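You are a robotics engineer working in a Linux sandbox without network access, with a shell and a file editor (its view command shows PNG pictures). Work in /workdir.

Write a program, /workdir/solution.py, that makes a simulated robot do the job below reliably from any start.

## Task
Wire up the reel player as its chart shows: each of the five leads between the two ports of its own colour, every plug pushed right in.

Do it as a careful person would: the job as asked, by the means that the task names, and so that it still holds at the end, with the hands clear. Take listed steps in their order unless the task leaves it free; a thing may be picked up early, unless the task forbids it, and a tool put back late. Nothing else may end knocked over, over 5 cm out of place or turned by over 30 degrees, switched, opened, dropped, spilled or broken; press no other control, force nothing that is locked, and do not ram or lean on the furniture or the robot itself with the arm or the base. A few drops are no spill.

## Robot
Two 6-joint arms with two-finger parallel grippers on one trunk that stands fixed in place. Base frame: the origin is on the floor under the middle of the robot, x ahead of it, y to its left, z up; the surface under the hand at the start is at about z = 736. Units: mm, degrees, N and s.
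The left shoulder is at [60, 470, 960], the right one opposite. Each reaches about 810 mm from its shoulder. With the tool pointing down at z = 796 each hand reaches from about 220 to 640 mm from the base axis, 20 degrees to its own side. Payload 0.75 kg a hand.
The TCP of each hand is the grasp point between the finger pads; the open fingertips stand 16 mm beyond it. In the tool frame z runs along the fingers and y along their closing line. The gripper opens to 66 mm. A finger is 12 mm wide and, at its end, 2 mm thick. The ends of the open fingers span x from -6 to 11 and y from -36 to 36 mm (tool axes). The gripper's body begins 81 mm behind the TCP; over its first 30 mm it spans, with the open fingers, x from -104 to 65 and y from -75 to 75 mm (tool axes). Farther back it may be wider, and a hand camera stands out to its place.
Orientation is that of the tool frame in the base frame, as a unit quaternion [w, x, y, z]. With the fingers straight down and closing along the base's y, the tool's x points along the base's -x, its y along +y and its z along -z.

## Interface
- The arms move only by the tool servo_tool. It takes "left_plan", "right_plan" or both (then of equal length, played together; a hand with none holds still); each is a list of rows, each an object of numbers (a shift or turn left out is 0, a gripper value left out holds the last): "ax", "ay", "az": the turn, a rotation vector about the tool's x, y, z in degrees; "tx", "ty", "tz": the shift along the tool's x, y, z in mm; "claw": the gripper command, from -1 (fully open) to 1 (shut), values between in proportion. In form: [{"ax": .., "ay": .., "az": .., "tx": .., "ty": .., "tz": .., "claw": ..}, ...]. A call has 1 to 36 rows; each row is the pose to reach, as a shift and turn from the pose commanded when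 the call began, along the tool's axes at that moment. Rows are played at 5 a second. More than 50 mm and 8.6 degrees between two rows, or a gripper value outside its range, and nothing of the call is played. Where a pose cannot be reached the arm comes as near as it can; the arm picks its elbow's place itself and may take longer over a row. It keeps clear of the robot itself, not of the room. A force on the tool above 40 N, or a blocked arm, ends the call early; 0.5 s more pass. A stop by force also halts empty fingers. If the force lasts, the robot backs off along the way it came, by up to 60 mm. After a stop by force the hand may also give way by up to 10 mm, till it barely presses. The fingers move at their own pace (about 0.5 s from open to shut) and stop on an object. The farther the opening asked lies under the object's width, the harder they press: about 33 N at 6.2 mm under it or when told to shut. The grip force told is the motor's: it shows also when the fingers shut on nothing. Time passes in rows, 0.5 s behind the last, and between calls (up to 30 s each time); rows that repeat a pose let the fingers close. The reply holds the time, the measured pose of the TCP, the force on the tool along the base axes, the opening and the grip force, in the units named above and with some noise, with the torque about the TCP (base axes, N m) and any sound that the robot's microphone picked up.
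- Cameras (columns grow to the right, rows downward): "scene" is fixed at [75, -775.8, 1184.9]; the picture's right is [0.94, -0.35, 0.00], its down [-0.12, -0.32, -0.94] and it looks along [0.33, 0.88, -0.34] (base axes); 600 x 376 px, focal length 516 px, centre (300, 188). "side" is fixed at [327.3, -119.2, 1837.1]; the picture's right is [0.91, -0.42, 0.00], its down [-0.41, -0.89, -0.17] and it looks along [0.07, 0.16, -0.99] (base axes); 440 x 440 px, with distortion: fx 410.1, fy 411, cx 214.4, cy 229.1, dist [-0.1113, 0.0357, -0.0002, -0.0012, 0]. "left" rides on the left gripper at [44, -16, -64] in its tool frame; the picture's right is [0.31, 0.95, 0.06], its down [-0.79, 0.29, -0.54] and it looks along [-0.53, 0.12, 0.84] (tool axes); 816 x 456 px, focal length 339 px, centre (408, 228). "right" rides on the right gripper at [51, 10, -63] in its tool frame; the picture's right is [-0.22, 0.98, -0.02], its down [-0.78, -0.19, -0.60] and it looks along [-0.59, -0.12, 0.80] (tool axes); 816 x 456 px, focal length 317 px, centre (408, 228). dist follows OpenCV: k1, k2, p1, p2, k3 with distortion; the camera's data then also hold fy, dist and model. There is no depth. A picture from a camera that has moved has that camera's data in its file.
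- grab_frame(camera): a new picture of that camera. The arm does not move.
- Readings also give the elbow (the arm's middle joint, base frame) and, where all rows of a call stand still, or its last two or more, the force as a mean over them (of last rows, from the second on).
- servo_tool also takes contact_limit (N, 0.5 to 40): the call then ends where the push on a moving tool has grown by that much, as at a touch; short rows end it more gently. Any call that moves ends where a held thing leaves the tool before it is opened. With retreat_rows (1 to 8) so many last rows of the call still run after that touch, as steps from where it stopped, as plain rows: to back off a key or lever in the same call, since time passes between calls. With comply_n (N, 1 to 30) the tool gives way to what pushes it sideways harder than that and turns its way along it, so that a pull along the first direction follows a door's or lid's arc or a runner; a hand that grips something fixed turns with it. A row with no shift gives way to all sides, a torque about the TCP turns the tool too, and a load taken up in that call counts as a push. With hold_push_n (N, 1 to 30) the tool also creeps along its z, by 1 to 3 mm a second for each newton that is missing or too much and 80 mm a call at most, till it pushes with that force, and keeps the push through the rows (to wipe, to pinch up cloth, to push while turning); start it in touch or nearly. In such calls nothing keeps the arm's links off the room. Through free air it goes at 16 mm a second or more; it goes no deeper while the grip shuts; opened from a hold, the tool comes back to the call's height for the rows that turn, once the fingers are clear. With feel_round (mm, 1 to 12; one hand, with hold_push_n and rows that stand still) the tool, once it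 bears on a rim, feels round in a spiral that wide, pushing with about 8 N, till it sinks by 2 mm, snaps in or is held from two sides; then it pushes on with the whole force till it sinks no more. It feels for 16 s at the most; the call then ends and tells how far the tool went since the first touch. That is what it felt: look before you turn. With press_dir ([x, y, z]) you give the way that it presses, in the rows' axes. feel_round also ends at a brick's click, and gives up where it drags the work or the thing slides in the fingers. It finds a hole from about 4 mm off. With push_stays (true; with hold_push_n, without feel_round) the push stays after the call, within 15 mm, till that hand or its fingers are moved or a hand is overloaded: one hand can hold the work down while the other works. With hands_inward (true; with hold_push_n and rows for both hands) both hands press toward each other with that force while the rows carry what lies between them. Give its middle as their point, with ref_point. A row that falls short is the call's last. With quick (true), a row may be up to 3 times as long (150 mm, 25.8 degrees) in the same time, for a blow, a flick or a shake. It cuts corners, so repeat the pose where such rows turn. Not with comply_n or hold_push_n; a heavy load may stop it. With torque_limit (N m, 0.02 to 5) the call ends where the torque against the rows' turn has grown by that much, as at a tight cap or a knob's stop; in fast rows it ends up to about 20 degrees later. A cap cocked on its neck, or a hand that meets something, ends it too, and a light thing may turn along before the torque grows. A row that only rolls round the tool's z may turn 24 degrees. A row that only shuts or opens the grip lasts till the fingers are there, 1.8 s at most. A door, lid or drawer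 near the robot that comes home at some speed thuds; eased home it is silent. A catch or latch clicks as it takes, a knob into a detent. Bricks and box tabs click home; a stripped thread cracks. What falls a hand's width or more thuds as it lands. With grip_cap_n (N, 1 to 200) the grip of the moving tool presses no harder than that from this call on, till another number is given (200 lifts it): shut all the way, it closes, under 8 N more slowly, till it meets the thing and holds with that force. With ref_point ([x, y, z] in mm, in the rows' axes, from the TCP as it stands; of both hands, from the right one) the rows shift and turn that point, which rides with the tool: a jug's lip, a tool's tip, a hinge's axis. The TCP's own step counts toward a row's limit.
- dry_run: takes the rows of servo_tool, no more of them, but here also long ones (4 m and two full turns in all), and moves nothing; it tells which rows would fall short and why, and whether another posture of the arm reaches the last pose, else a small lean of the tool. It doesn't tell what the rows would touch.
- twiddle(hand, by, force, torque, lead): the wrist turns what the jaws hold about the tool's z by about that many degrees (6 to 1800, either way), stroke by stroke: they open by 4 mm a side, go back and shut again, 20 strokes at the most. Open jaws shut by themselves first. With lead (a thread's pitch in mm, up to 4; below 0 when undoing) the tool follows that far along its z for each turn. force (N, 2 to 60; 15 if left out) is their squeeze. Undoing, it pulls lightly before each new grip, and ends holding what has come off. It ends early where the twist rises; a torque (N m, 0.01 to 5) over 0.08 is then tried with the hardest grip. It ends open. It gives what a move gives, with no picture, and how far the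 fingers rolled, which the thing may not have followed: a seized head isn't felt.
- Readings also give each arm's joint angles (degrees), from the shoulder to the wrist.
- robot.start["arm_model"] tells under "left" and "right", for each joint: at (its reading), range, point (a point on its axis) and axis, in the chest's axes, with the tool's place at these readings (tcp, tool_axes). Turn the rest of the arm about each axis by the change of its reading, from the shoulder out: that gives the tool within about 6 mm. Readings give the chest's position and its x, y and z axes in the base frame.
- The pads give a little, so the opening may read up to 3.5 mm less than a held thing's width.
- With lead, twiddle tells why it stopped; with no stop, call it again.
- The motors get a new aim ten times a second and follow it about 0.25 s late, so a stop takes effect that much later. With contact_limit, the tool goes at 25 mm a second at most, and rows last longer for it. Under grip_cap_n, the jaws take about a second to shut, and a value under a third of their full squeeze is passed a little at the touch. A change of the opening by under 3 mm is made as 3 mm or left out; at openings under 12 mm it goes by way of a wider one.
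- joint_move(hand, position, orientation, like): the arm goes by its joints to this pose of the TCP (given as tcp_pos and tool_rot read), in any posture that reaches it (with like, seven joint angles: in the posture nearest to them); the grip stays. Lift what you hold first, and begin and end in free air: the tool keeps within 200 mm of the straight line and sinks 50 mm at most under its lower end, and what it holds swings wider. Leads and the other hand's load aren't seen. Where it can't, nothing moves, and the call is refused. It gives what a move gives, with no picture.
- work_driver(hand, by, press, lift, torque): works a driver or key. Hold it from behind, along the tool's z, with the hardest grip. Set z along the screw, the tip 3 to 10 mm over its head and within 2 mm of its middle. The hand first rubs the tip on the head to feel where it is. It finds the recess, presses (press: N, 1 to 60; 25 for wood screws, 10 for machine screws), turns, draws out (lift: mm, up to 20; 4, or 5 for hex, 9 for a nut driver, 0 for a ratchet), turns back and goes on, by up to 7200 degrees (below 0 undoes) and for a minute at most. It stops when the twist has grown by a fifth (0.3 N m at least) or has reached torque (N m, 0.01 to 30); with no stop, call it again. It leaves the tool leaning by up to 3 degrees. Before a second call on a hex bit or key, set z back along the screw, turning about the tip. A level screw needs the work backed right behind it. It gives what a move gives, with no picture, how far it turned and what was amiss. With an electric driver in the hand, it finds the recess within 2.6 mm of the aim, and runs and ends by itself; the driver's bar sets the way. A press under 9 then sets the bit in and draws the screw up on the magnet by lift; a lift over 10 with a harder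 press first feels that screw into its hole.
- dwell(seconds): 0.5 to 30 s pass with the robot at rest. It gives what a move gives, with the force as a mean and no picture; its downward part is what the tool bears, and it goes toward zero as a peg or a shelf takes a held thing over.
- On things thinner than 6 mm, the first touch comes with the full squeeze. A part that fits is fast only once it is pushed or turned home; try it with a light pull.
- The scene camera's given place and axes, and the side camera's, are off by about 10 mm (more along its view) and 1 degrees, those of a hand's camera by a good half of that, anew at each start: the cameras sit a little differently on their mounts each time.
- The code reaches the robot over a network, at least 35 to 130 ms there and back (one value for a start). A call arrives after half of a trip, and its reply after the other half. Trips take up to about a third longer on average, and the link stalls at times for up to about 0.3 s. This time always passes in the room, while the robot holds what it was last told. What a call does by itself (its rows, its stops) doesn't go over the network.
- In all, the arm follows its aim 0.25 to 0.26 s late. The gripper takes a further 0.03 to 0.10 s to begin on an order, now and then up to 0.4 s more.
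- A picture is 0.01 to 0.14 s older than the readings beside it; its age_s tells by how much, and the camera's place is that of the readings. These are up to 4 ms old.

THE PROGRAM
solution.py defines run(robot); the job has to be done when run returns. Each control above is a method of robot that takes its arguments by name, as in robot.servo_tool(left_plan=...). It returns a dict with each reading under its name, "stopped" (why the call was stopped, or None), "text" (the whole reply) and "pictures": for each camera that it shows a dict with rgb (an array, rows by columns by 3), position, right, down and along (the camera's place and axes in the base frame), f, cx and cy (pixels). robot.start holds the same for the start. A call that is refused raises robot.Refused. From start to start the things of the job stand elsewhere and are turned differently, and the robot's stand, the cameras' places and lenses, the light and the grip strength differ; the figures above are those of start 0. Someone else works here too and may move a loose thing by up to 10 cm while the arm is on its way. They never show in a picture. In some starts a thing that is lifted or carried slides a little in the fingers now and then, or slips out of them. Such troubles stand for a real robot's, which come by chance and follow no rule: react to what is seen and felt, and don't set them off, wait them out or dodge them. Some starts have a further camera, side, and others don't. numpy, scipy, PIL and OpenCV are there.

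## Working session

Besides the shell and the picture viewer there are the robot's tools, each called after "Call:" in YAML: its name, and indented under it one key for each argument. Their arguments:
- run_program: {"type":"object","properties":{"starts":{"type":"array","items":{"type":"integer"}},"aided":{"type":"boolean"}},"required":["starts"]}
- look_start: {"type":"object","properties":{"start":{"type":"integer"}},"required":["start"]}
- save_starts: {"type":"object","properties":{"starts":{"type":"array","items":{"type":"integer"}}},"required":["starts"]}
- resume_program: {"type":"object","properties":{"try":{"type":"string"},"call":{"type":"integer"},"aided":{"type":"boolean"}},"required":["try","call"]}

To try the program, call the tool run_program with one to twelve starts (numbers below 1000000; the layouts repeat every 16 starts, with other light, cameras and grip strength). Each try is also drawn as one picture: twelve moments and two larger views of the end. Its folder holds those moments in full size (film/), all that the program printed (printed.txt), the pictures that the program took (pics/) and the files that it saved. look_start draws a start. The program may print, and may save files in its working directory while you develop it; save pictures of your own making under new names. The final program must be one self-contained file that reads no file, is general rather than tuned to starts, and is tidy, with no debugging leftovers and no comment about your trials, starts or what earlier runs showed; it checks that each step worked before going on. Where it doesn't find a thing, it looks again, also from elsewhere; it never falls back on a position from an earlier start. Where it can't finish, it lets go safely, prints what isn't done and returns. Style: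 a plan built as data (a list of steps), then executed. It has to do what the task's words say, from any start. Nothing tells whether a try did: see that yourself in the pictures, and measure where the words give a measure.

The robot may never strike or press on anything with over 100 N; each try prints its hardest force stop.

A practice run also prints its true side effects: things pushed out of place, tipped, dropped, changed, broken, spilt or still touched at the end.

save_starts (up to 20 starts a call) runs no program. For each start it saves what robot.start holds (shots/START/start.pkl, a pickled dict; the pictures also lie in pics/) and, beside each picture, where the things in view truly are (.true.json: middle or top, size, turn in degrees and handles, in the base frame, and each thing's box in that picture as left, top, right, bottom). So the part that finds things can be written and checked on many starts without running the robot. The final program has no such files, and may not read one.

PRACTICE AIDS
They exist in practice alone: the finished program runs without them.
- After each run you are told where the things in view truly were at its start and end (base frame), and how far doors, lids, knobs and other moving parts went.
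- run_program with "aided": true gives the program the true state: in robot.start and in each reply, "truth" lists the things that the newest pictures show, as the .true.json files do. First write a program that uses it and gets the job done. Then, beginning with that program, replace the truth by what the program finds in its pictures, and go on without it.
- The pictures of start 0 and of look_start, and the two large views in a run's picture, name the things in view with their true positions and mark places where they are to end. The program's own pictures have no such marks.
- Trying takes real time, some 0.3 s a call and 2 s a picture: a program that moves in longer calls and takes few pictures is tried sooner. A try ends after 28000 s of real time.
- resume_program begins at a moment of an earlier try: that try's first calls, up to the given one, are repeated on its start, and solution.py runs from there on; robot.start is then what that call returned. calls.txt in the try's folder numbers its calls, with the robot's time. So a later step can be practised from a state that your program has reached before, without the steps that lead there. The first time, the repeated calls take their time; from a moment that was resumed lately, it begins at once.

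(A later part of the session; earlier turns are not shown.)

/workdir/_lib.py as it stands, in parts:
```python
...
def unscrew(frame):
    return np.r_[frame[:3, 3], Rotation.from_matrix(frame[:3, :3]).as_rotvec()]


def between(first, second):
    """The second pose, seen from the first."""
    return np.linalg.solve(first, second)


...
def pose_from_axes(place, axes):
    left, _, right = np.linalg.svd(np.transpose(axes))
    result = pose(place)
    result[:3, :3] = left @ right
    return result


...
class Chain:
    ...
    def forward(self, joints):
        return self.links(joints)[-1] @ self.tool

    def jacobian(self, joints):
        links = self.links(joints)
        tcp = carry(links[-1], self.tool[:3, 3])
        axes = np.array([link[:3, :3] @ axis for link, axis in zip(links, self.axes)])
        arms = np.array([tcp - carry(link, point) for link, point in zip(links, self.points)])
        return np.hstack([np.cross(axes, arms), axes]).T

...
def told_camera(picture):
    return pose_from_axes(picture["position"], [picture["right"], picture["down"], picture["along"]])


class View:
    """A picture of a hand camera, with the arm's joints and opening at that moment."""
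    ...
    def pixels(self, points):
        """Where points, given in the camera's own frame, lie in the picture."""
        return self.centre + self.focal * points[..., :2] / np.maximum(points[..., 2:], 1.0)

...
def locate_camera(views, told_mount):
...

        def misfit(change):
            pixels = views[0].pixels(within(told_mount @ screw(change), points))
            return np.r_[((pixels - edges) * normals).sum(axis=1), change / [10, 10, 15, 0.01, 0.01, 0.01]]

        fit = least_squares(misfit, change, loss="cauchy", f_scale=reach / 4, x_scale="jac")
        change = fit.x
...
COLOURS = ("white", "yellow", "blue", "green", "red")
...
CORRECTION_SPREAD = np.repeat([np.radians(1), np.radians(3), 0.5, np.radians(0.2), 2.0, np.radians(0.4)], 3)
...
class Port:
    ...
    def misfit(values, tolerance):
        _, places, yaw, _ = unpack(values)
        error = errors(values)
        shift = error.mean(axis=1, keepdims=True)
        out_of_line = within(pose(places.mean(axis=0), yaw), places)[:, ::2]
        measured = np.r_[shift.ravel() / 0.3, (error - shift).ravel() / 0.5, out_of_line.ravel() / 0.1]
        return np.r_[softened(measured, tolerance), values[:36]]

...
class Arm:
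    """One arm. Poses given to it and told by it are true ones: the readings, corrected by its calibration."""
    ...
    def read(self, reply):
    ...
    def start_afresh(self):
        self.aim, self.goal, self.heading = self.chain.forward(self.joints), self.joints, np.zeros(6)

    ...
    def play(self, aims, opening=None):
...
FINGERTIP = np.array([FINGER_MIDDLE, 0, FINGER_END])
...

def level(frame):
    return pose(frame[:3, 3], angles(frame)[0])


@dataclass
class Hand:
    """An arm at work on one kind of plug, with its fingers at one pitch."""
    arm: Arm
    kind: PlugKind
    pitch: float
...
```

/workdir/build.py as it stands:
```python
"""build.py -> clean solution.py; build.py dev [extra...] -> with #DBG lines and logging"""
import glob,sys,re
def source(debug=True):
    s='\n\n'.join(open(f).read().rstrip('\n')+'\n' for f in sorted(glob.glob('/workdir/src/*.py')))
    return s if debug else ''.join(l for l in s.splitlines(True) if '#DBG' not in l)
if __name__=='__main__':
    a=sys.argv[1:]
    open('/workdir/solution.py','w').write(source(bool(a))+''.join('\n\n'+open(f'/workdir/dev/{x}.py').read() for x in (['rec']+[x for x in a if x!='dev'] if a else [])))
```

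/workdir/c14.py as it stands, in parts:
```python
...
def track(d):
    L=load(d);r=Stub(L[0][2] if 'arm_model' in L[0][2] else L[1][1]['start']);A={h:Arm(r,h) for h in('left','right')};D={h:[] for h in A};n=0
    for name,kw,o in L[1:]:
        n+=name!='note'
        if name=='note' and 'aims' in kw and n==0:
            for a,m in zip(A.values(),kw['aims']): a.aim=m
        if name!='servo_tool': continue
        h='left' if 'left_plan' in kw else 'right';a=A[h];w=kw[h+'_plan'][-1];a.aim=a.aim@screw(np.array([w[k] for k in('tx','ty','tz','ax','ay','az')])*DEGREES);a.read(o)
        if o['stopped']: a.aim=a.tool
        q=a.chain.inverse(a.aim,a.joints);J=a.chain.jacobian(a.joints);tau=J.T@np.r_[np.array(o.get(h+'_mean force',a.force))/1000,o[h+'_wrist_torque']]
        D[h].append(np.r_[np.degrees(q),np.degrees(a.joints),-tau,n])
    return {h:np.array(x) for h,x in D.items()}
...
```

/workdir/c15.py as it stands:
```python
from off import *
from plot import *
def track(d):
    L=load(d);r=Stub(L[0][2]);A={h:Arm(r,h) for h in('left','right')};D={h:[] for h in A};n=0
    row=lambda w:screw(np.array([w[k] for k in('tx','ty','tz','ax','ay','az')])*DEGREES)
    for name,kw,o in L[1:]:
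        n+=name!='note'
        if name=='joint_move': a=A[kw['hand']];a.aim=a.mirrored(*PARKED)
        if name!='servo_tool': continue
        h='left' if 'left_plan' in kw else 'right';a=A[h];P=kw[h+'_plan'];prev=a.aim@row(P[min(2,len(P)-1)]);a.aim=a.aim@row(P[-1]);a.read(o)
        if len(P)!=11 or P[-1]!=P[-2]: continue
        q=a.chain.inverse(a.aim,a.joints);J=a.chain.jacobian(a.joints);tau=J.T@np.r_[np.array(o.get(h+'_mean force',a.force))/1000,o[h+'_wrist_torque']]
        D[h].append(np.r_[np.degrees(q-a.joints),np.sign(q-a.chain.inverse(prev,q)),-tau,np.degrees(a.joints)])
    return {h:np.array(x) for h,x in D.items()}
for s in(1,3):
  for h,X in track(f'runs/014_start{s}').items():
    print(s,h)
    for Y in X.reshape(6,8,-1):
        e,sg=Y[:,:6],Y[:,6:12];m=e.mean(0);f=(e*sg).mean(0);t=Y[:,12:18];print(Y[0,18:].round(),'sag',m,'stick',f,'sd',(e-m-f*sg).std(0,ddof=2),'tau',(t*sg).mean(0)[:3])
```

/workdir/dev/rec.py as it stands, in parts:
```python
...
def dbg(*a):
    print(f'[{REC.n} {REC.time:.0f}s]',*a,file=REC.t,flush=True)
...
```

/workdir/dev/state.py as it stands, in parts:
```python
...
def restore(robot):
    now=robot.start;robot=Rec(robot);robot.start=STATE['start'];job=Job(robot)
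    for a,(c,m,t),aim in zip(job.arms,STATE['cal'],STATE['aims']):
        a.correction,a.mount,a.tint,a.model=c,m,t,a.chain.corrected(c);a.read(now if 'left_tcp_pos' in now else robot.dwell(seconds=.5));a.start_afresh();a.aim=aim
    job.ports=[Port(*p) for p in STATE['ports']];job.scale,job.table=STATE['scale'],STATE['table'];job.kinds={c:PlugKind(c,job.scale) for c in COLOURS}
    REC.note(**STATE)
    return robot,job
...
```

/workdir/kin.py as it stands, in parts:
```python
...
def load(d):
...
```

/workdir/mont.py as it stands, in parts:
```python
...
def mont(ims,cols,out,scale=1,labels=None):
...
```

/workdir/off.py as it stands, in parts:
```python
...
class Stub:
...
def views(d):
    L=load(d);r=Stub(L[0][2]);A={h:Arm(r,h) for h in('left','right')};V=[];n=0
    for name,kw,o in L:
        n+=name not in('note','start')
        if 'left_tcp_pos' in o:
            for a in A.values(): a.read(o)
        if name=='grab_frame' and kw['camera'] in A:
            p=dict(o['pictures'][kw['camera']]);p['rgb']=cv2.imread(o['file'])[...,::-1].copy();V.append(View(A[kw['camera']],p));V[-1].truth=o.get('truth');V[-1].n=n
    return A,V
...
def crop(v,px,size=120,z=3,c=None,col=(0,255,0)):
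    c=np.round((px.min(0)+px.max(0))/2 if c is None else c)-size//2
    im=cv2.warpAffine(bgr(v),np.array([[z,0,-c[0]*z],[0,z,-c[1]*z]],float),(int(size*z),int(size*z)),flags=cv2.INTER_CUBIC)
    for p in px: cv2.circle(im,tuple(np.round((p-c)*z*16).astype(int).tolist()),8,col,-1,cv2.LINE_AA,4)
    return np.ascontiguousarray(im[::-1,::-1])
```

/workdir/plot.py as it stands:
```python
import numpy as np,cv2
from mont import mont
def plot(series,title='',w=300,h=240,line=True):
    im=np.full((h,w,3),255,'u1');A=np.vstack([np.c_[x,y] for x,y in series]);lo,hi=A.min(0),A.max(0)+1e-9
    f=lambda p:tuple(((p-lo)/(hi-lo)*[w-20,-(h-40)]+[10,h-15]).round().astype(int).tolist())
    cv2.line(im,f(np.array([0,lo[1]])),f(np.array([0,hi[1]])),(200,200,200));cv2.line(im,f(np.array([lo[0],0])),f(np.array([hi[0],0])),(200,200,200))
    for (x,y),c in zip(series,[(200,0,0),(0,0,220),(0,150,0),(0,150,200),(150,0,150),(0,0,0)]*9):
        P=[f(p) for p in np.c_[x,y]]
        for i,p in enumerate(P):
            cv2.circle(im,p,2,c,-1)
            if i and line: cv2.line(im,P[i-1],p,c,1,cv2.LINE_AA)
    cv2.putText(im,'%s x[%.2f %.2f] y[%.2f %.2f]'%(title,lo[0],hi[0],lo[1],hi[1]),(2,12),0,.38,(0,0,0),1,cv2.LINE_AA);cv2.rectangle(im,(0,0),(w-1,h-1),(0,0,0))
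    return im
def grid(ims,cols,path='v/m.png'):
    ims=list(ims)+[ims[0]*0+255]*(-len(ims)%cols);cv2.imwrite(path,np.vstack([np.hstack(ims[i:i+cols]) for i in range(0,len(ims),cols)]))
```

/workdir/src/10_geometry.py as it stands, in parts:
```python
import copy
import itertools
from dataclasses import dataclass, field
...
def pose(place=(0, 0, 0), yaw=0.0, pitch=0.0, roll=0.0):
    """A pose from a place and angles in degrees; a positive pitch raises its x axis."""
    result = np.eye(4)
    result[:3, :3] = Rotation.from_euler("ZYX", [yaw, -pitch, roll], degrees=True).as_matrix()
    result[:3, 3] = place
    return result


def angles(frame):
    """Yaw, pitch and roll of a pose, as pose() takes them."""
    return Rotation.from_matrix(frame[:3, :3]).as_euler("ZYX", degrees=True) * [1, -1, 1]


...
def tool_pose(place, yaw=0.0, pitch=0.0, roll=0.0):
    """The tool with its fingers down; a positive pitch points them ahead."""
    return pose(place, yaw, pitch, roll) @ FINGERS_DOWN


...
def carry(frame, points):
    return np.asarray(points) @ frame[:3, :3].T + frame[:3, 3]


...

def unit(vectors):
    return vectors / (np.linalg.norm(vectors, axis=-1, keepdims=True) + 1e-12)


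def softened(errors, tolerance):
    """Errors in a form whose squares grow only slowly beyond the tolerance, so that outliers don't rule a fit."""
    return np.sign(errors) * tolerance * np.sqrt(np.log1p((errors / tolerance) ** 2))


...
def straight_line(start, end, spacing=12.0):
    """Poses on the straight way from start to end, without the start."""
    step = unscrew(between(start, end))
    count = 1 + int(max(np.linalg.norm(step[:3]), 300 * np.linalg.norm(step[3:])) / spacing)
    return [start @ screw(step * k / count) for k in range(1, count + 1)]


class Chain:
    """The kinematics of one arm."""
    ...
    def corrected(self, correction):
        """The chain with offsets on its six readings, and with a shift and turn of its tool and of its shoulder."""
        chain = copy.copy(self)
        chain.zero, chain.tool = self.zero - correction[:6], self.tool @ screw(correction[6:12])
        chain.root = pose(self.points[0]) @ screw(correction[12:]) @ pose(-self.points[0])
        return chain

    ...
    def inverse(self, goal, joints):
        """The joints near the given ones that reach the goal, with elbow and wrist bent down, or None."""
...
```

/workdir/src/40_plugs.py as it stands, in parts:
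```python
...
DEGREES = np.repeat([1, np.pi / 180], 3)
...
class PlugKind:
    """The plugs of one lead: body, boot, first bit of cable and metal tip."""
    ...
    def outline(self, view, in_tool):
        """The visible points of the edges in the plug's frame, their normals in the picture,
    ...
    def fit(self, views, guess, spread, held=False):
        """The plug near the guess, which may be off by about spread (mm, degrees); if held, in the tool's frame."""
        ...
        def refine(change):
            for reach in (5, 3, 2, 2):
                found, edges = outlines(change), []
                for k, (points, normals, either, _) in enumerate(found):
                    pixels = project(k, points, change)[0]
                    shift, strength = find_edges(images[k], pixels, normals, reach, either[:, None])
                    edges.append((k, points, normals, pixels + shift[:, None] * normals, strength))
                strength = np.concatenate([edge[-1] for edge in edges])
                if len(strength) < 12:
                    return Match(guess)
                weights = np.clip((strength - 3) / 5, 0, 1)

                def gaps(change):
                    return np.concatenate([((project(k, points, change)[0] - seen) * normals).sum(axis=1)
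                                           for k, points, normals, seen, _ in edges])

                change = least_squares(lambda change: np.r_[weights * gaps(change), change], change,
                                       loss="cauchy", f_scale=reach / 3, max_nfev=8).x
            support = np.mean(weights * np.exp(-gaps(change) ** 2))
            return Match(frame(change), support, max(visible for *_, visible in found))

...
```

View /workdir/v/m.png

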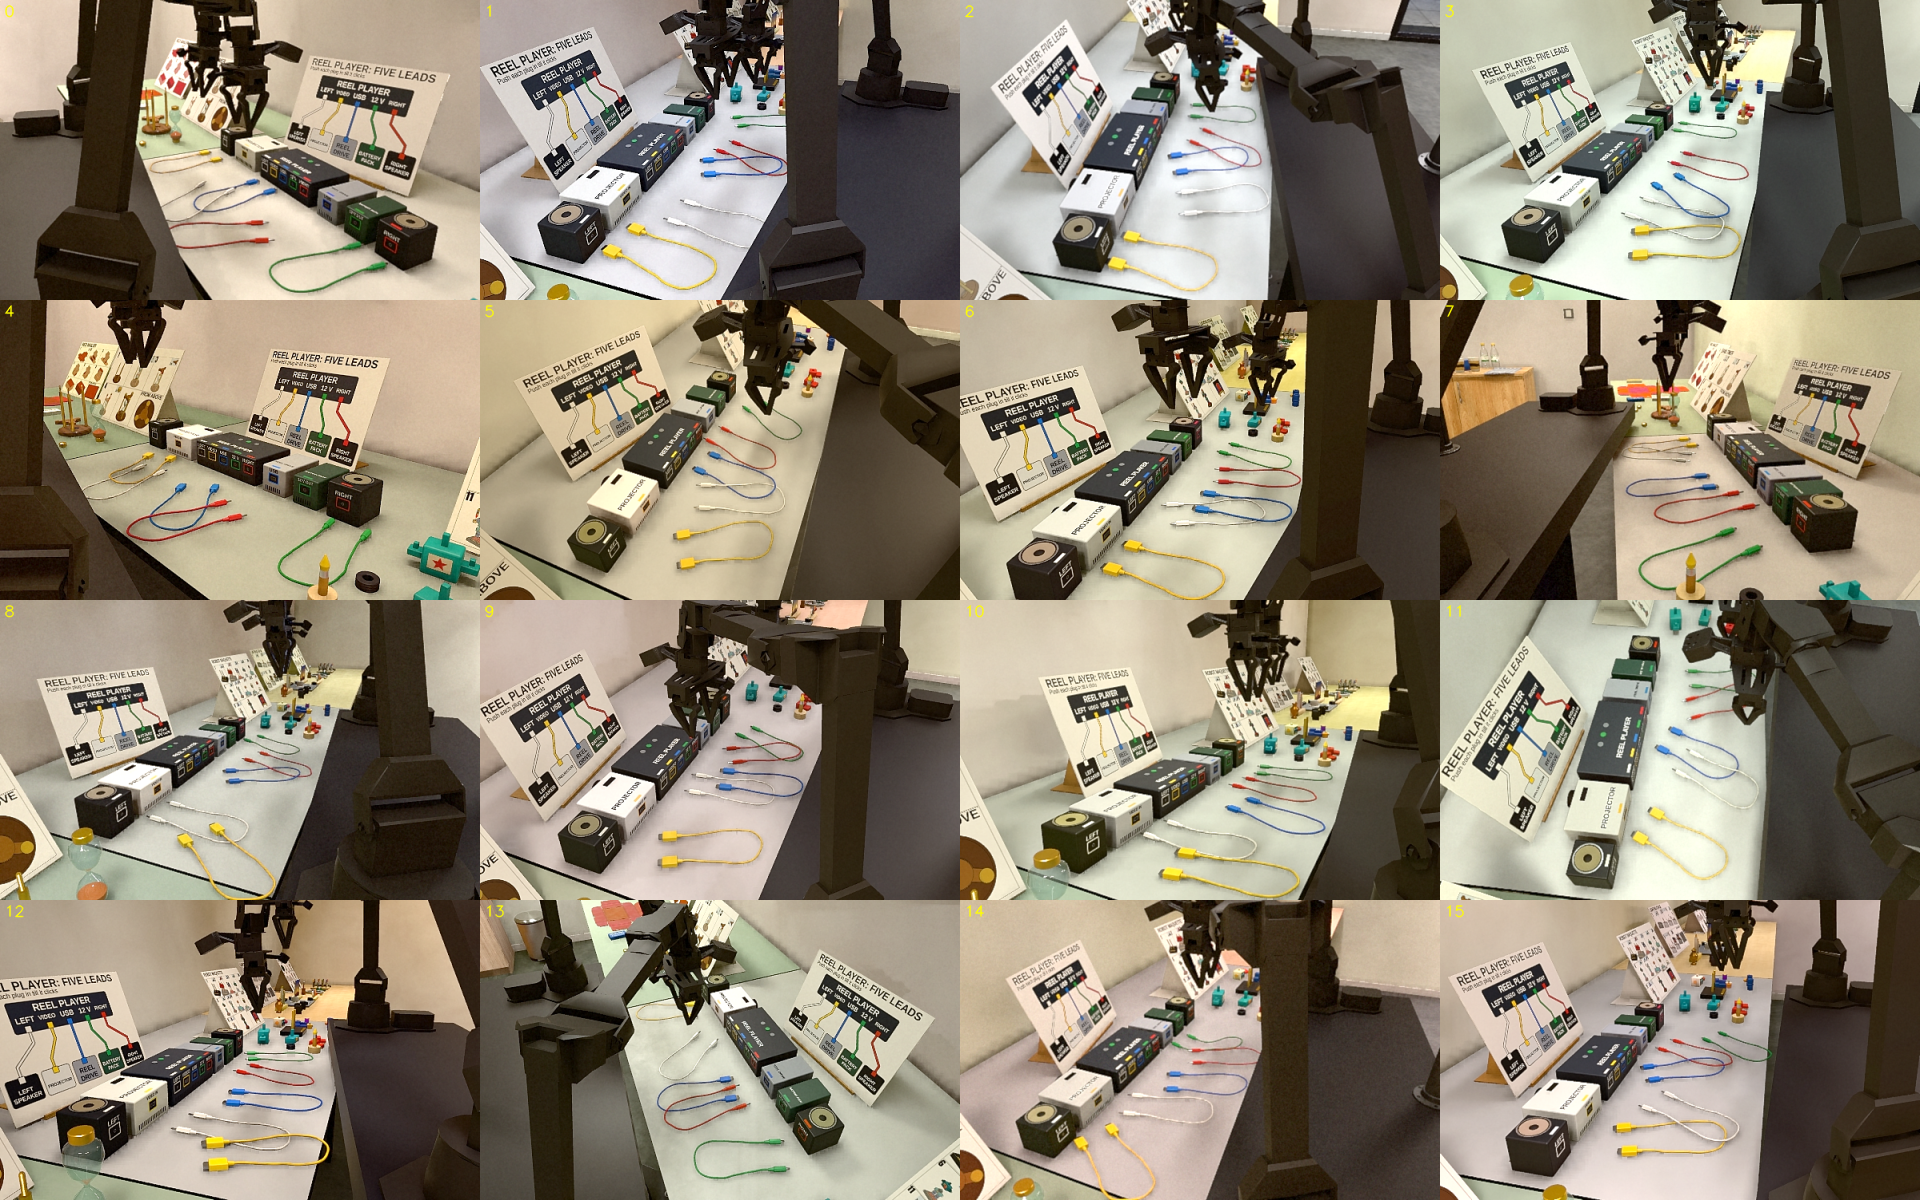

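View /workdir/runs/014_start2/film.png

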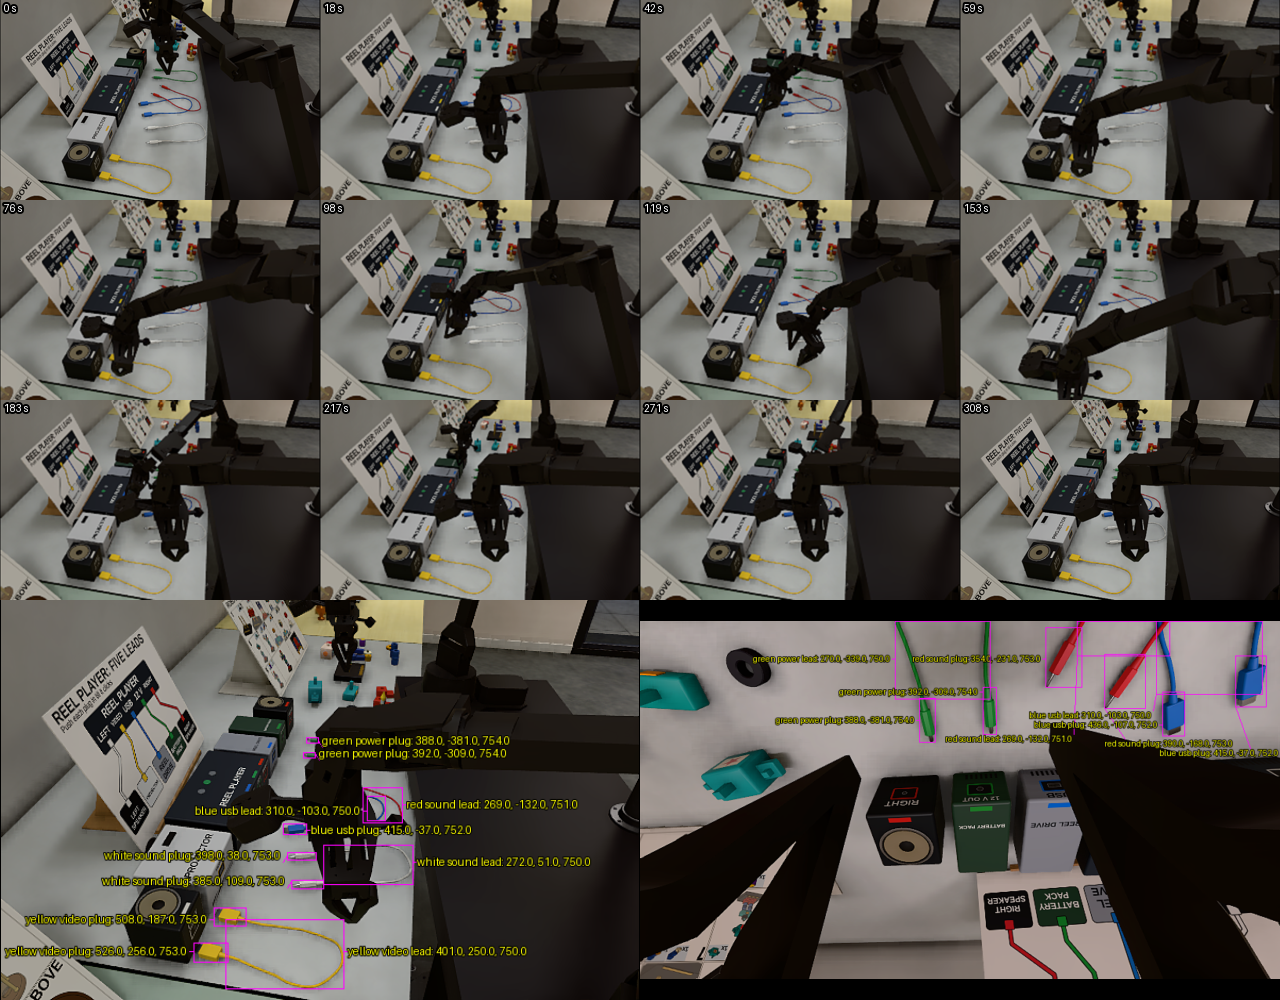

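```bash
cd /workdir && export OPENBLAS_NUM_THREADS=1; cat > dev/e9.py <<'E'
def pin(a,G):
    x,y,z,w=Rotation.from_matrix(G[:3,:3]).as_quat()
    a.read(a.robot.joint_move(hand=a.name,position=G[:3,3].tolist(),orientation=[w,x,y,z]));a.start_afresh();a.aim=G
def run(robot):
    robot,job=restore(robot);a=job.arms[0]
    S=job.ports[1].frame
    q0=a.joints.copy()
    def sag(q): return np.radians([0,-.00215*abs(a.chain.jacobian(q)[2,1]),-.42,0,0,0])
    for G,rows,step,side in(([.8,.46,.17,.85,.3,1],4,1,0),([.8,.46,.17,.85,.3,1],1,2,0),([.8,.46,.17,.85,.3,1],2,2,0),([.8,.46,.17,.85,.3,1],4,1,.5)):
        pin(a,a.chain.forward(a.joints+sag(q0)));q0=a.joints.copy();dbg('pin',a.force,a.reply['stopped'])
        G=np.radians(G)/1000
        for f in np.r_[5,10,np.arange(14,33,step)]:
            F=S[:3,:3]@[f,f*side,0];c=a.chain.forward(q0+sag(q0)+G*(F@a.chain.jacobian(q0)[:3]));e=unscrew(between(c,a.chain.forward(a.joints)))
            try: a.play([c]*rows)
            except Setback as x: dbg(f,np.linalg.norm(e[:3]),np.degrees(np.linalg.norm(e[3:])),x);break
            if f%4==0: dbg(f,-a.force@S[:3,:3],'%.1f %.1f'%(np.linalg.norm(e[:3]),np.degrees(np.linalg.norm(e[3:]))))
E
python3 build.py dev state e9; cat >> c15.py <<'E'
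X=np.vstack([x for s in(1,3) for x in track(f'runs/014_start{s}').values()]);ch=Arm(Stub(load('runs/014_start1')[0][2]),'left').chain
Z=np.array([ch.jacobian(np.radians(q))[2] for q in X[:,18:]])
for j in range(6):
    M=np.c_[np.ones(len(X)),Z[:,j]/1000,X[:,6+j],X[:,6+j]*abs(Z[:,j])/1000];c=np.linalg.lstsq(M,X[:,j],rcond=1e-3)[0];c2=np.linalg.lstsq(M[:,1:],X[:,j],rcond=1e-3)[0];print('J',j+1,c,np.std(M@c-X[:,j]).round(3),c2,np.sqrt(np.mean((M[:,1:]@c2-X[:,j])**2)).round(3),Z[:,j].min().round(),Z[:,j].max().round())
E
python3 c15.py | tail -6
```

```text
J 1 [0.   0.   0.14 0.  ] 0.092 [0.   0.14 0.  ] 0.092 -0.0 -0.0
J 2 [-0.01  2.17  0.14  1.31] 0.13 [2.2  0.14 1.31] 0.13 -614.0 -314.0
J 3 [-0.13  1.02  0.31  0.1 ] 0.198 [1.46 0.32 0.09] 0.199 -356.0 -222.0
J 4 [0.03 2.33 0.16 0.46] 0.189 [1.96 0.16 0.46] 0.19 -98.0 1.0
J 5 [-0.    0.8   0.18  0.48] 0.18 [0.83 0.18 0.48] 0.18 -48.0 34.0
J 6 [ 0.   -0.    0.12  0.  ] 0.252 [-0.    0.12  0.  ] 0.252 -0.0 0.0
```

Call:
resume_program:
  try: "010_start1"
  call: 652
  aided: true

```text
start 1: the program ran to its end; ended at 807 s after 43 calls; force stops 0; side effects: rs white lead b is still touched; picture: runs/016_start1/film.png
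truly, at the start (base frame, mm): red sound lead middle [301.0, -83.0, 741.0]; red sound plug middle [427.0, -84.0, 744.0], turned -101.0 degrees; red sound plug middle [409.0, -149.0, 744.0], turned -103.0 degrees; blue usb lead middle [316.0, -53.0, 742.0]; blue usb plug middle [401.0, 37.0, 743.0], turned -61.0 degrees; blue usb plug middle [437.0, -25.0, 743.0], turned -60.0 degrees; white sound lead middle [265.0, 198.0, 741.0]; white sound plug middle [385.0, 237.0, 744.0], turned -89.0 degrees; white sound plug middle [387.0, 165.0, 744.0], turned -89.0 degrees; green power lead middle [358.0, -361.0, 741.0]; green power plug middle [439.0, -270.0, 744.0], turned -54.0 degrees; green power plug middle [481.0, -328.0, 744.0], turned -54.0 degrees; yellow video lead middle [324.0, 333.0, 741.0]; yellow video plug middle [444.0, 364.0, 744.0], turned -92.0 degrees; yellow video plug middle [442.0, 292.0, 744.0], turned -92.0 degrees; tiny paintbrush middle [348.0, -439.0, 780.0], turned 97.0 degrees
truly, at the end (base frame, mm): red sound lead middle [301.0, -82.0, 741.0]; red sound plug middle [427.0, -83.0, 744.0], turned -106.0 degrees; red sound plug middle [408.0, -149.0, 744.0], turned -104.0 degrees; blue usb lead middle [358.0, -7.0, 744.0]; blue usb plug middle [496.0, 50.0, 772.0], turned -78.0 degrees; blue usb plug middle [440.0, -25.0, 743.0], turned -57.0 degrees; white sound lead middle [336.0, 141.0, 750.0]; white sound plug middle [388.0, 237.0, 744.0], turned -69.0 degrees; white sound plug middle [494.0, 144.0, 779.0], turned -83.0 degrees; green power lead middle [358.0, -361.0, 741.0]; green power plug middle [439.0, -270.0, 744.0], turned -54.0 degrees; green power plug middle [481.0, -328.0, 744.0], turned -54.0 degrees; yellow video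 lead middle [324.0, 333.0, 741.0]; yellow video plug middle [444.0, 364.0, 744.0], turned -92.0 degrees; yellow video plug middle [442.0, 292.0, 744.0], turned -92.0 degrees; tiny paintbrush middle [348.0, -439.0, 780.0], turned 97.0 degrees
```

```bash
cd /workdir && cat runs/016_start1/dbg.txt | cut -c1-140
```

```text
[1 761s] pin [-1.9 2.3 0.8] None
[6 768s] 16 [10.7 3.8 5.1] 54.5 5.1
[10 773s] 20 [17.6 2.0 4.2] 66.5 6.2
[14 779s] 24 [13.4 13.5 4.7] 78.8 7.0
[16 781s] 26 84.82307131990893 7.696779085659796 stopped in row 2 (left hand): the arm was blocked; the commanded pose is now the measured o
[17 782s] pin [-0.2 0.7 -1.1] None
[21 785s] 16 [10.9 4.0 6.9] 54.4 5.0
[23 786s] 20 [14.8 2.5 8.7] 66.4 6.2
[25 788s] 24 [16.5 9.1 8.0] 78.6 7.2
[26 789s] 26 84.8681602111409 7.613621138603536 stopped in row 1 (left hand): the arm was blocked; the commanded pose is now the measured on
[27 790s] pin [0.1 0.9 -2.2] None
[31 794s] 16 [15.1 -1.0 5.8] 55.0 4.9
[33 796s] 20 [16.7 1.5 6.9] 67.1 6.0
[35 798s] 24 [19.0 3.7 7.6] 79.4 6.9
[36 799s] 26 85.48377099894029 7.572997714785721 stopped in row 2 (left hand): the arm was blocked; the commanded pose is now the measured o
[37 800s] pin [0.4 -0.1 -2.2] None
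[42 806s] 16 [13.7 9.8 1.9] 75.4 7.1
[43 807s] 17 79.89693380560306 7.54800503034054 stopped in row 3 (left hand): the arm was blocked; the commanded pose is now the measured on
```

```bash
cd /workdir && export OPENBLAS_NUM_THREADS=1; python3 - <<'E'
import re
s=open('c14.py').read()
s=s.replace("        if name!='servo_tool': continue\n","        if name=='joint_move':\n            w,x,y,z=kw['orientation'];A[kw['hand']].aim=pose_from_axes(kw['position'],Rotation.from_quat([x,y,z,w]).as_matrix().T)\n        if name!='servo_tool': continue\n").replace("if o['stopped']: a.aim=a.tool","if o['stopped']: a.aim=a.tool;continue")
open('c14.py','w').write(s)
from c14 import *
X=np.vstack([track('runs/016_start1')['left'],track('runs/015_start1')['left'][:6]]);Y=track('runs/015_start1')['left'][6:]
grid([plot([(Z[:,j]-Z[:,6+j],Z[:,12+j]) for Z in(X,Y)],f'J{j+1}',line=False) for j in range(6)],3)
for j in range(5): print(j+1,*[(1/np.polyfit(Z[:,j]-Z[:,6+j],Z[:,12+j],1)[0]).round(3) for Z in(X,Y)])
E
```

```text
pic count 0 1Traceback (most recent call last):
  File "<stdin>", line 6, in <module>
  File "/workdir/c14.py", line 4, in track
    L=load(d);r=Stub(L[0][2] if 'arm_model' in L[0][2] else L[1][1]['start']);A={h:Arm(r,h) for h in('left','right')};D={h:[] for h in A};n=0
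                                                                                   ~~~^^^^^
  File "/workdir/_lib.py", line 747, in __init__
    self.mount = self.told_mount = between(self.chain.tool, told_camera(robot.start["pictures"][name]))
                                                                        ~~~~~~~~~~~~~~~~~~~~~~~^^^^^^
KeyError: 'right'
```

View /workdir/v/m.png

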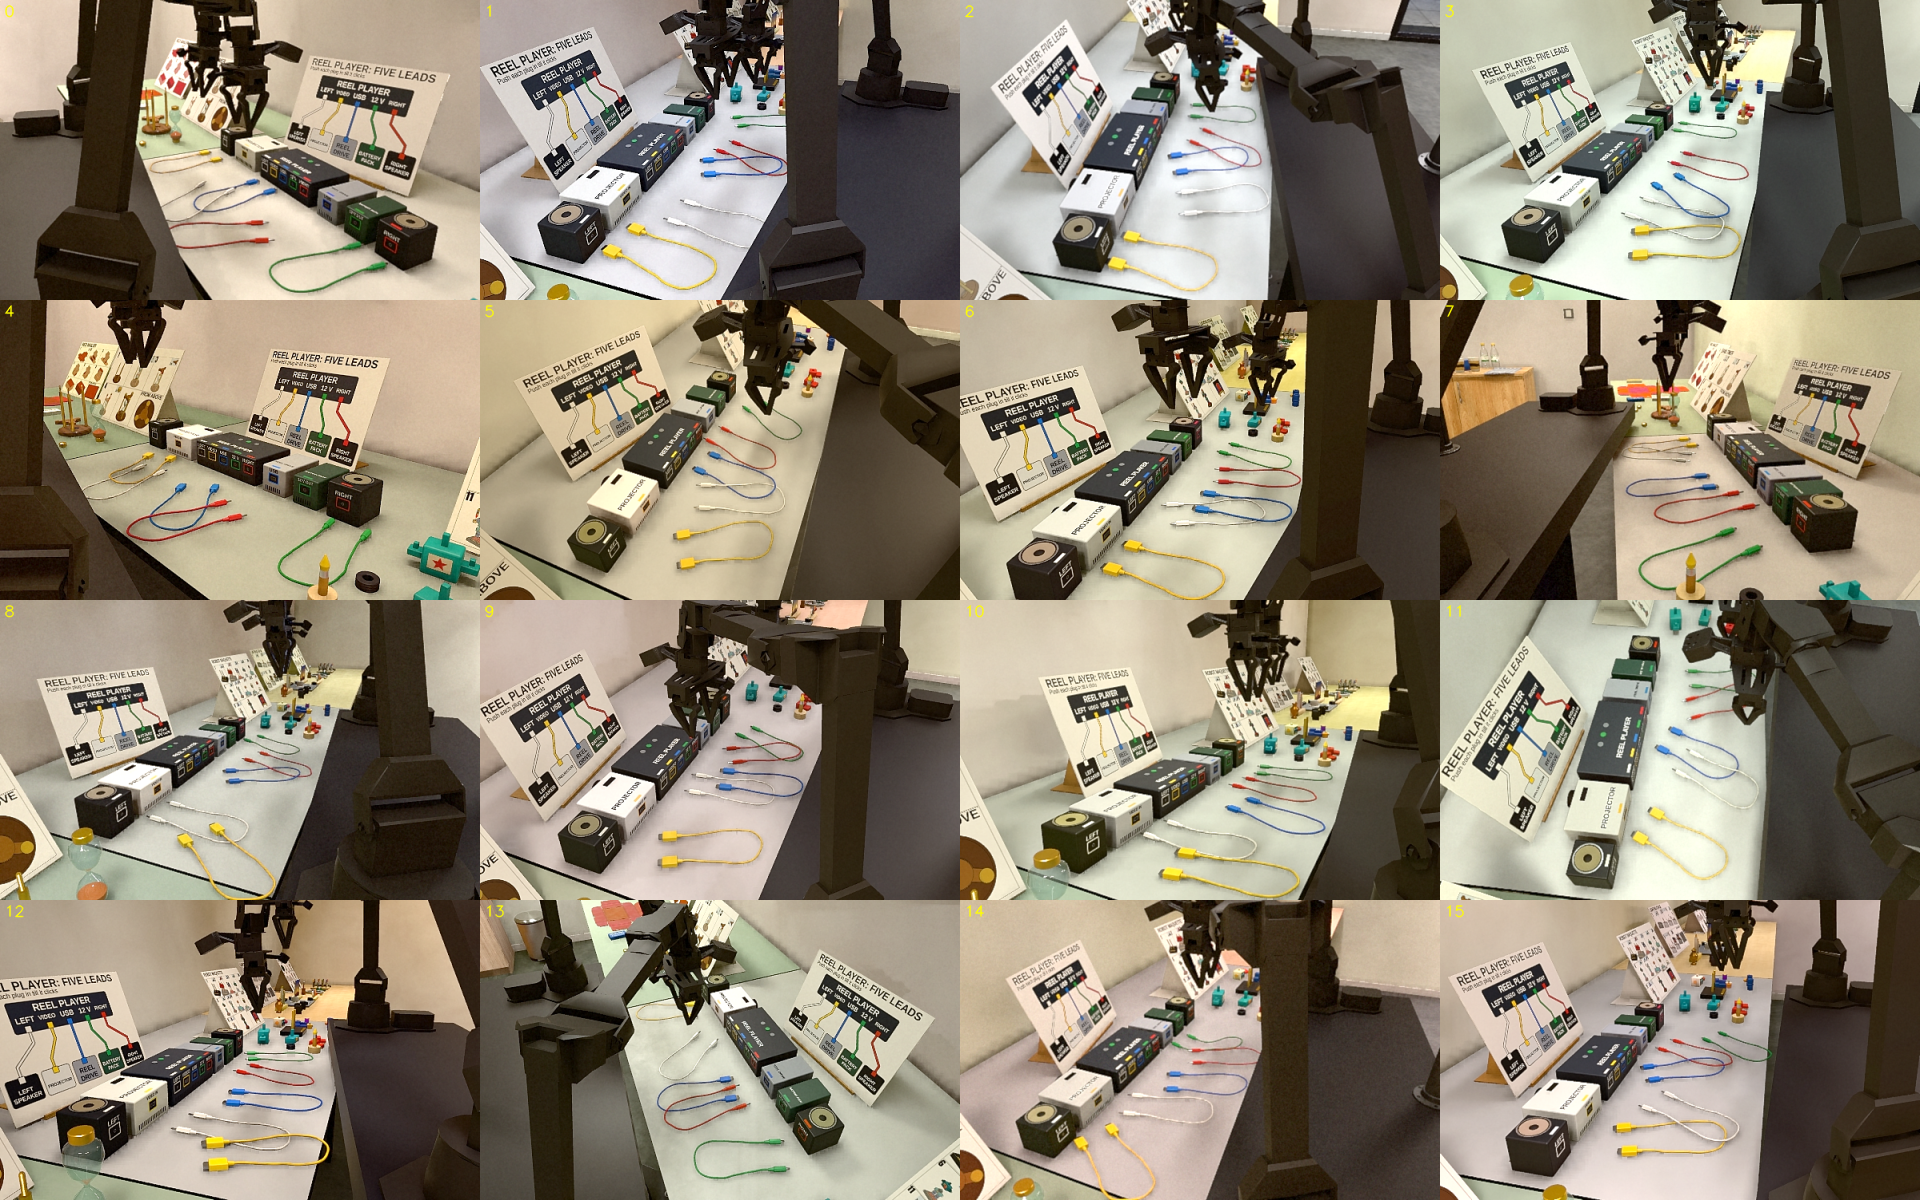

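```bash
cd /workdir && export OPENBLAS_NUM_THREADS=1; sed -i "s/L\[0\]\[2\] if 'arm_model' in L\[0\]\[2\] else L\[1\]\[1\]\['start'\]/L[1][1].get('start',L[0][2])/" c14.py; python3 - <<'E'
from c14 import *
X=np.vstack([track('runs/016_start1')['left'],track('runs/015_start1')['left'][:6]]);Y=track('runs/015_start1')['left'][6:]
for j in range(5):
    o=[]
    for Z in(X,Y):
        e,t=Z[:,j]-Z[:,6+j],Z[:,12+j];p=np.polyfit(e,t,1);o+=[1/p[0],-p[1]/p[0],np.std(np.polyval(p,e)-t),np.std(t)]
    print(j+1,np.array(o))
E
```

```text
pic count 0 1
pic count 0 1
pic count 0 1
1 [ 0.77 -0.21  0.54  2.59  0.92  0.84  0.62  1.78]
2 [ 0.29 -0.93  0.99  1.56  0.36  0.25  0.71  1.7 ]
3 [ 0.27 -0.14  1.55  1.81  2.39  7.68  1.52  1.53]
4 [0.9  0.12 0.18 0.7  0.92 0.27 0.22 0.53]
5 [ 0.55 -0.28  0.7   0.78  0.48 -0.2   0.73  0.85]
```

```bash
cd /workdir && export OPENBLAS_NUM_THREADS=1; python3 - <<'E'
from c14 import *
X=np.vstack([track('runs/016_start1')['left'],track('runs/015_start1')['left'][:6]]);Y=track('runs/015_start1')['left'][6:]
Z=np.vstack([X,Y]);E=Z[:,:6]-Z[:,6:12]-[0,-1.18,-.46,-.15,0,0];M=np.c_[E[:,:3],np.ones(len(Z)),np.arange(len(Z))>=len(X)]
for j in range(5):
    c=np.linalg.lstsq(M,Z[:,12+j],rcond=None)[0];r=np.std(M@c-Z[:,12+j]);print(j+1,c,r*np.sqrt(np.diag(np.linalg.inv(M.T@M))),r.round(2))
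print(np.c_[E[:,:5],Z[:,12:17]][:15])
E
```

```text
pic count 0 1
pic count 0 1
pic count 0 1
1 [ 1.17  0.1   1.04  0.15 -0.38] [0.04 0.27 0.5  0.2  0.15] 0.54
2 [ 0.01  2.89  0.29 -1.08 -2.66] [0.07 0.45 0.84 0.34 0.25] 0.91
3 [ 0.14  0.6   1.26 -1.17 -1.2 ] [0.12 0.77 1.43 0.59 0.43] 1.56
4 [ 0.26  0.3   0.42 -0.17 -0.38] [0.02 0.11 0.2  0.08 0.06] 0.21
5 [-0.15 -0.69  0.75 -0.41  0.15] [0.06 0.36 0.66 0.27 0.2 ] 0.72
[[ -1.5   -0.18  -0.17  -0.32  -0.01  -1.6   -1.37  -1.09  -0.63  -0.01]
 [ -3.    -0.44  -0.31  -0.81  -0.08  -3.42  -2.89  -2.87  -1.27  -0.02]
 [ -4.2   -0.65  -0.44  -1.19  -0.12  -5.51  -2.75  -2.41  -1.77   0.43]
 [ -4.5   -0.71  -0.45  -1.29  -0.14  -6.23  -1.94  -0.53  -1.6    1.32]
 [ -4.8   -0.76  -0.49  -1.38  -0.15  -5.94  -3.22  -2.58  -1.68   0.64]
 [ -5.09  -0.79  -0.55  -1.47  -0.11  -6.64  -3.27  -2.92  -1.83   0.36]
 [ -5.39  -0.86  -0.54  -1.58  -0.13  -6.82  -3.18  -3.43  -2.31   0.38]
 [ -5.69  -0.89  -0.6   -1.67  -0.14  -7.43  -3.06  -2.47  -2.22   0.83]
 [ -5.98  -0.95  -0.62  -1.77  -0.15  -7.28  -3.86  -4.14  -2.41   0.3 ]
 [ -6.29  -0.99  -0.68  -1.85  -0.15  -7.95  -3.8   -2.8   -2.27   1.02]
 [ -6.6   -1.05  -0.69  -1.96  -0.18  -9.05  -3.71  -2.24  -2.16   1.34]
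 [ -6.9   -1.1   -0.79  -1.87  -0.07  -9.93  -2.7   -1.43  -2.48   1.71]
 [ -7.18  -1.08  -0.93  -1.97   0.08 -10.14  -2.61  -0.99  -2.43   1.94]
 [ -7.48  -1.15  -0.94  -2.04   0.01  -9.61  -4.47  -4.35  -2.76   0.78]
 [ -1.52  -0.24  -0.1   -0.33  -0.07  -2.33  -1.93  -0.34  -0.51   0.69]]
```

```bash
cd /workdir && cp -r src old/src_ctx2
cat > src/50_arm.py <<'E'
# ---------------------------------------------------------------- arms

FULL_OPENING = 66.0
# The joints are soft, so each one's aim has to lead it:
SAG = np.radians([0, 2.2, 1.46, 1.96, 0.83, 0]) / 1000  # against the arm's weight, for each millimetre of lever,
STICK = np.radians([0.14, 0.14, 0.32, 0.16, 0.18, 0.12])  # against its friction,
DRAG = np.radians([0, 1.31, 0.09, 0.46, 0.48, 0]) / 1000  # which grows with that lever,
GIVE = np.radians([0.8, 0.33, 0.2, 0.85, 0.45, 1.0]) / 1000  # and for each N mm of further load.
MOST_LEAD = 75.0  # an arm that trails its aim by much more counts as blocked


class Setback(Exception):
    """A step did not work out."""


class Stopped(Setback):
    """The robot ended a move early."""


class Arm:
    """One arm. Poses given to it and told by it are true ones: the readings, corrected by its calibration."""

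    def __init__(self, robot, name):
        self.robot, self.name = robot, name
        self.side = 1 if name == "left" else -1
        self.model = self.chain = Chain(robot.start["arm_model"][name], np.array(robot.start["chest position"]))
        self.correction = np.zeros(len(CORRECTION_SPREAD))
        self.mount = self.told_mount = between(self.chain.tool, told_camera(robot.start["pictures"][name]))
        self.tint = np.ones(3, np.float32)
        self.clicked = False
        self.read(robot.start)
        self.aim, self.goal, self.heading = self.lead(self.joints), self.joints, np.zeros(6)

    def read(self, reply):
        w, x, y, z = reply[self.name + "_tool_rot"]
        told = pose_from_axes(reply[self.name + "_tcp_pos"], Rotation.from_quat([x, y, z, w]).as_matrix().T)
        rounded = np.radians(reply[self.name + "_joint angles"])[self.chain.moving]
        exact = self.chain.inverse(told, rounded)
        self.joints = rounded if exact is None else exact
        self.opening = reply[self.name + "_width"]
        self.force = np.array(reply[self.name + "_ft_force"])
        self.clicked |= "snap" in (reply.get("heard") or "")

    @property
    def tool(self):
        return self.model.forward(self.joints)

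    def mirrored(self, x, y, z, yaw=0, pitch=0, roll=0):
        """A pose that is given for the left arm, for this one."""
        return tool_pose((x, self.side * y, z), self.side * yaw, pitch, self.side * roll)

    def look(self):
        self.read(self.robot.dwell(seconds=0.5))
        return View(self, self.robot.grab_frame(camera=self.name)["pictures"][self.name])

    def lead(self, joints, heading=0.0, force=(0, 0, 0)):
        """The aim that brings the joints here, when they come with this heading and the tool pushes with this force."""
        levers = self.model.jacobian(joints)[:3]
        friction = (STICK + DRAG * abs(levers[2])) * heading
        return self.chain.forward(joints + SAG * levers[2] + friction + GIVE * (force @ levers))

    def bearable(self, force):
        """The push, slanted away from the shoulder by as much as the soft first joint needs."""
        for slant in np.arange(0, 1, 0.02):
            slanted = force + self.side * slant * np.cross(force, (0, 0, 1))
            if distance(self.lead(self.joints, force=slanted), self.chain.forward(self.joints)) < MOST_LEAD:
                break
        return slanted

    def rest(self):
        """Commands the pose that holds the arm where it is, so that later shifts start from a known aim."""
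        self.aim = self.lead(self.joints)
        x, y, z, w = Rotation.from_matrix(self.aim[:3, :3]).as_quat().tolist()
        with contextlib.suppress(self.robot.Refused):
            self.read(self.robot.joint_move(hand=self.name, position=self.aim[:3, 3].tolist(), orientation=[w, x, y, z]))
            dbg(' rested') #DBG
        self.goal, self.heading = self.joints, np.zeros(6)

    def play(self, aims, opening=None):
        for first in range(0, len(aims), 36):
            rows = []
            for aim in aims[first:first + 36]:
                step = unscrew(between(self.aim, aim)) / DEGREES
                rows.append(dict(zip(("tx", "ty", "tz", "ax", "ay", "az"), step.round(4).tolist())))
                if opening is not None:
                    rows[-1]["claw"] = float(1 - 2 * opening / FULL_OPENING)
            try:
                reply = self.robot.servo_tool(**{self.name + "_plan": rows})
            except self.robot.Refused as refusal:
                self.rest()
                raise Setback(f"a move was refused: {refusal}") from refusal
            self.aim = aim
            self.read(reply)
            if reply["stopped"] or "out of reach" in reply["text"]:
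                self.rest()
                raise Stopped(reply["stopped"] or "a pose was out of reach")

    def set_fingers(self, opening):
        self.play([self.aim] * 4, opening)

    def follow(self, path, opening=None, force=(0, 0, 0)):
        aims, last = [self.aim], self.joints
        for joints in path:
            self.heading = np.clip(self.heading + (joints - last) / np.radians(0.06), -1, 1)
            self.goal = last = joints
            aims += straight_line(aims[-1], self.lead(joints, self.heading, force), 40)
        self.play(aims[1:], opening)

    def reach(self, goal, joints):
        joints = self.model.inverse(goal, joints)
        if joints is None:
            raise Setback("a pose is out of reach")
        return joints

    def ease(self, goal):
        """By how many degrees the arm keeps from a stretched elbow and from a straight or rolled-over wrist."""
        joints = self.model.inverse(goal, self.chain.zero)
        if joints is None:
            return -100.0
        elbow, roll, wrist = np.degrees(joints[2:5])
        return min(elbow - 28, (100 - abs(roll)) / 2, wrist - 10)

    def travel(self, goal, opening=None, pace=25.0):
        """Takes the TCP straight through free air to the goal, while the wrist's joints turn evenly."""
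        start, end, path = self.model.forward(self.goal), self.reach(goal, self.chain.zero), []
        count = 2 + int(max(distance(start, goal), 360 * abs(end - self.goal).max()) / pace)
        for part in (1 - np.cos(np.linspace(0, np.pi, count + 1)[1:])) / 2:
            joints, place = self.goal + part * (end - self.goal), (start + part * (goal - start))[:3, 3]
            for _ in range(3):
                error = place - self.model.forward(joints)[:3, 3]
                joints[:3] += np.linalg.lstsq(self.model.jacobian(joints)[:3, :3], error, rcond=0.02)[0]
            path.append(joints)
        self.follow(path, opening)

    def move(self, goal, opening=None, pace=15.0, force=(0, 0, 0)):
        """Shifts and turns the tool evenly to the goal, by pace millimetres a row."""
        path = [self.goal]
        for frame in straight_line(self.model.forward(self.goal), goal, pace):
            path.append(self.reach(frame, path[-1]))
        self.follow(path[1:], opening, force)
E
python3 - <<'E'
import re
p='/workdir/src/10_geometry.py';s=open(p).read()
s=s.replace("import copy\n","import contextlib\nimport copy\n")
s=s.replace('''def unit(vectors):''','''def level(frame):
    return pose(frame[:3, 3], angles(frame)[0])


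def distance(first, second):
    return np.linalg.norm(first[:3, 3] - second[:3, 3])


def unit(vectors):''')
open(p,'w').write(s)
p='/workdir/src/40_plugs.py';s=open(p).read()
s=s.replace('''                change = least_squares(lambda change: np.r_[weights * gaps(change), change], change,
                                       loss="cauchy", f_scale=reach / 3, max_nfev=8).x
''','''                def misfit(change):
                    return np.r_[softened(weights * gaps(change), reach / 3), change]

                change = least_squares(misfit, change, max_nfev=8).x
''')
open(p,'w').write(s)
E
export OPENBLAS_NUM_THREADS=1; cat >> off.py <<'E'
def cal(d):
    A,V=views(d);N={}
    for n,k,o in load(d):
        if n=='note' and 'cal' in k: N=k
    for a,(c,m,t) in zip(A.values(),N['cal']): a.correction,a.mount,a.tint,a.model=c,m,t,a.chain.corrected(c)
    return A,{v.n:v for v in V},N,{c:PlugKind(c,N['scale']) for c in COLOURS}
def overlay(v,K,F,size=130,z=3,held=False):
    T=F if held else between(v.tool,F);P=K.outline(v,T)[0];C=between(v.arm.mount,T)
    return crop(v,v.pixels(carry(C,P)),size,z,c=v.pixels(carry(C,(-14,0,0))))
E
sed -i "s/r=Stub(L\[0\]\[2\]);A={h:Arm(r,h) for h in('left','right')};V=/r=Stub(L[1][1].get('start',L[0][2]));A={h:Arm(r,h) for h in('left','right')};V=/" off.py
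grep -E " held|seated| plug \[|astride" runs/010_start1/dbg.txt | awk -F'[][ ]' '($2>=611 && $2<=657)||($2>=1126 && $2<=1178)'; python3 - <<'E'
from off import *
A,V,N,K=cal('runs/010_start1');k=K['white'];ims=[]
for n,p in((657,2),(1178,0)):
    S=N['ports'][p][1]@pose((0,.3,.4));t=time.time();m=k.fit([V[n]],S,(2,.5,.5,20,2,2));print(between(S,m.frame)[:3,3],m.support,time.time()-t);ims+=[overlay(V[n],k,m.frame,100,4),overlay(V[n],k,S,100,4)]
for n,p in((652,30),(1173,20)):
    g=tool_pose((-13,0,1.3-k.height/2+5*np.sin(np.radians(p))),pitch=p)@pose(-FINGERTIP);m=k.fit([V[n]],np.linalg.inv(g),(1.5,.3,1,12,3,.7),True);print((g@m.frame)[:3,3],m.support);ims+=[overlay(V[n],k,m.frame,133.34,3,True)]
mont([i[:400,:400] for i in ims],3,'v/m.png',1,list(range(6)))
E
```

```text
[616 723s]  plug [-0.4 -0.0 1.2 0.5 0.7 -1.4] 0.87 1.00
[619 728s]  plug [0.2 0.1 -0.2 -0.1 0.8 0.5] 0.80 1.00
[622 730s]  plug [-0.2 0.0 -0.2 0.0 -0.6 -0.2] 0.78 1.00
[627 735s]  astride [-0.1 0.0 0.2 -0.4 0.6 -1.0] 0.71
[633 743s]  held [-1.2 -0.1 0.7 0.2 -0.3 1.0] 0.82 0.69
[637 746s]  held [-1.0 -0.0 0.6 0.5 -0.8 0.8] 0.71 0.69
[652 760s]  held [-1.6 -0.1 0.9 0.4 -0.5 0.3] 0.87 0.69
[657 766s]  seated [-1.5 -0.2 0.9 0.0 1.1 1.1] 0.80 1.00
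[1131 1324s]  plug [-0.7 0.5 1.7 0.5 0.8 -0.4] 0.82 1.00
[1134 1328s]  plug [0.4 0.1 -1.2 -0.0 0.4 -0.1] 0.81 1.00
[1137 1330s]  plug [0.2 -0.0 -0.1 -0.0 -0.3 0.1] 0.82 1.00
[1148 1342s]  astride [-0.2 0.8 0.6 3.7 -1.2 -0.7] 0.75
[1154 1350s]  held [-0.1 1.2 -5.6 2.3 -8.3 0.6] 0.67 0.69
[1158 1354s]  held [0.8 0.2 -1.8 0.2 -0.3 -0.3] 0.62 0.68
[1173 1370s]  held [-0.8 -0.0 -1.2 0.7 -1.6 -1.8] 0.74 0.69
[1178 1376s]  seated [-1.8 -0.2 1.4 0.6 -0.8 -0.9] 0.73 1.00
[-0.96 -0.11  0.69] 0.7972626836671663 0.07670927047729492
[-0.7  -0.22  0.77] 0.6870019468991039 0.06152200698852539
[-1.07 -0.01  0.69] 0.8635414361324404
[-0.8  -0.04 -1.13] 0.7359230913101581
```

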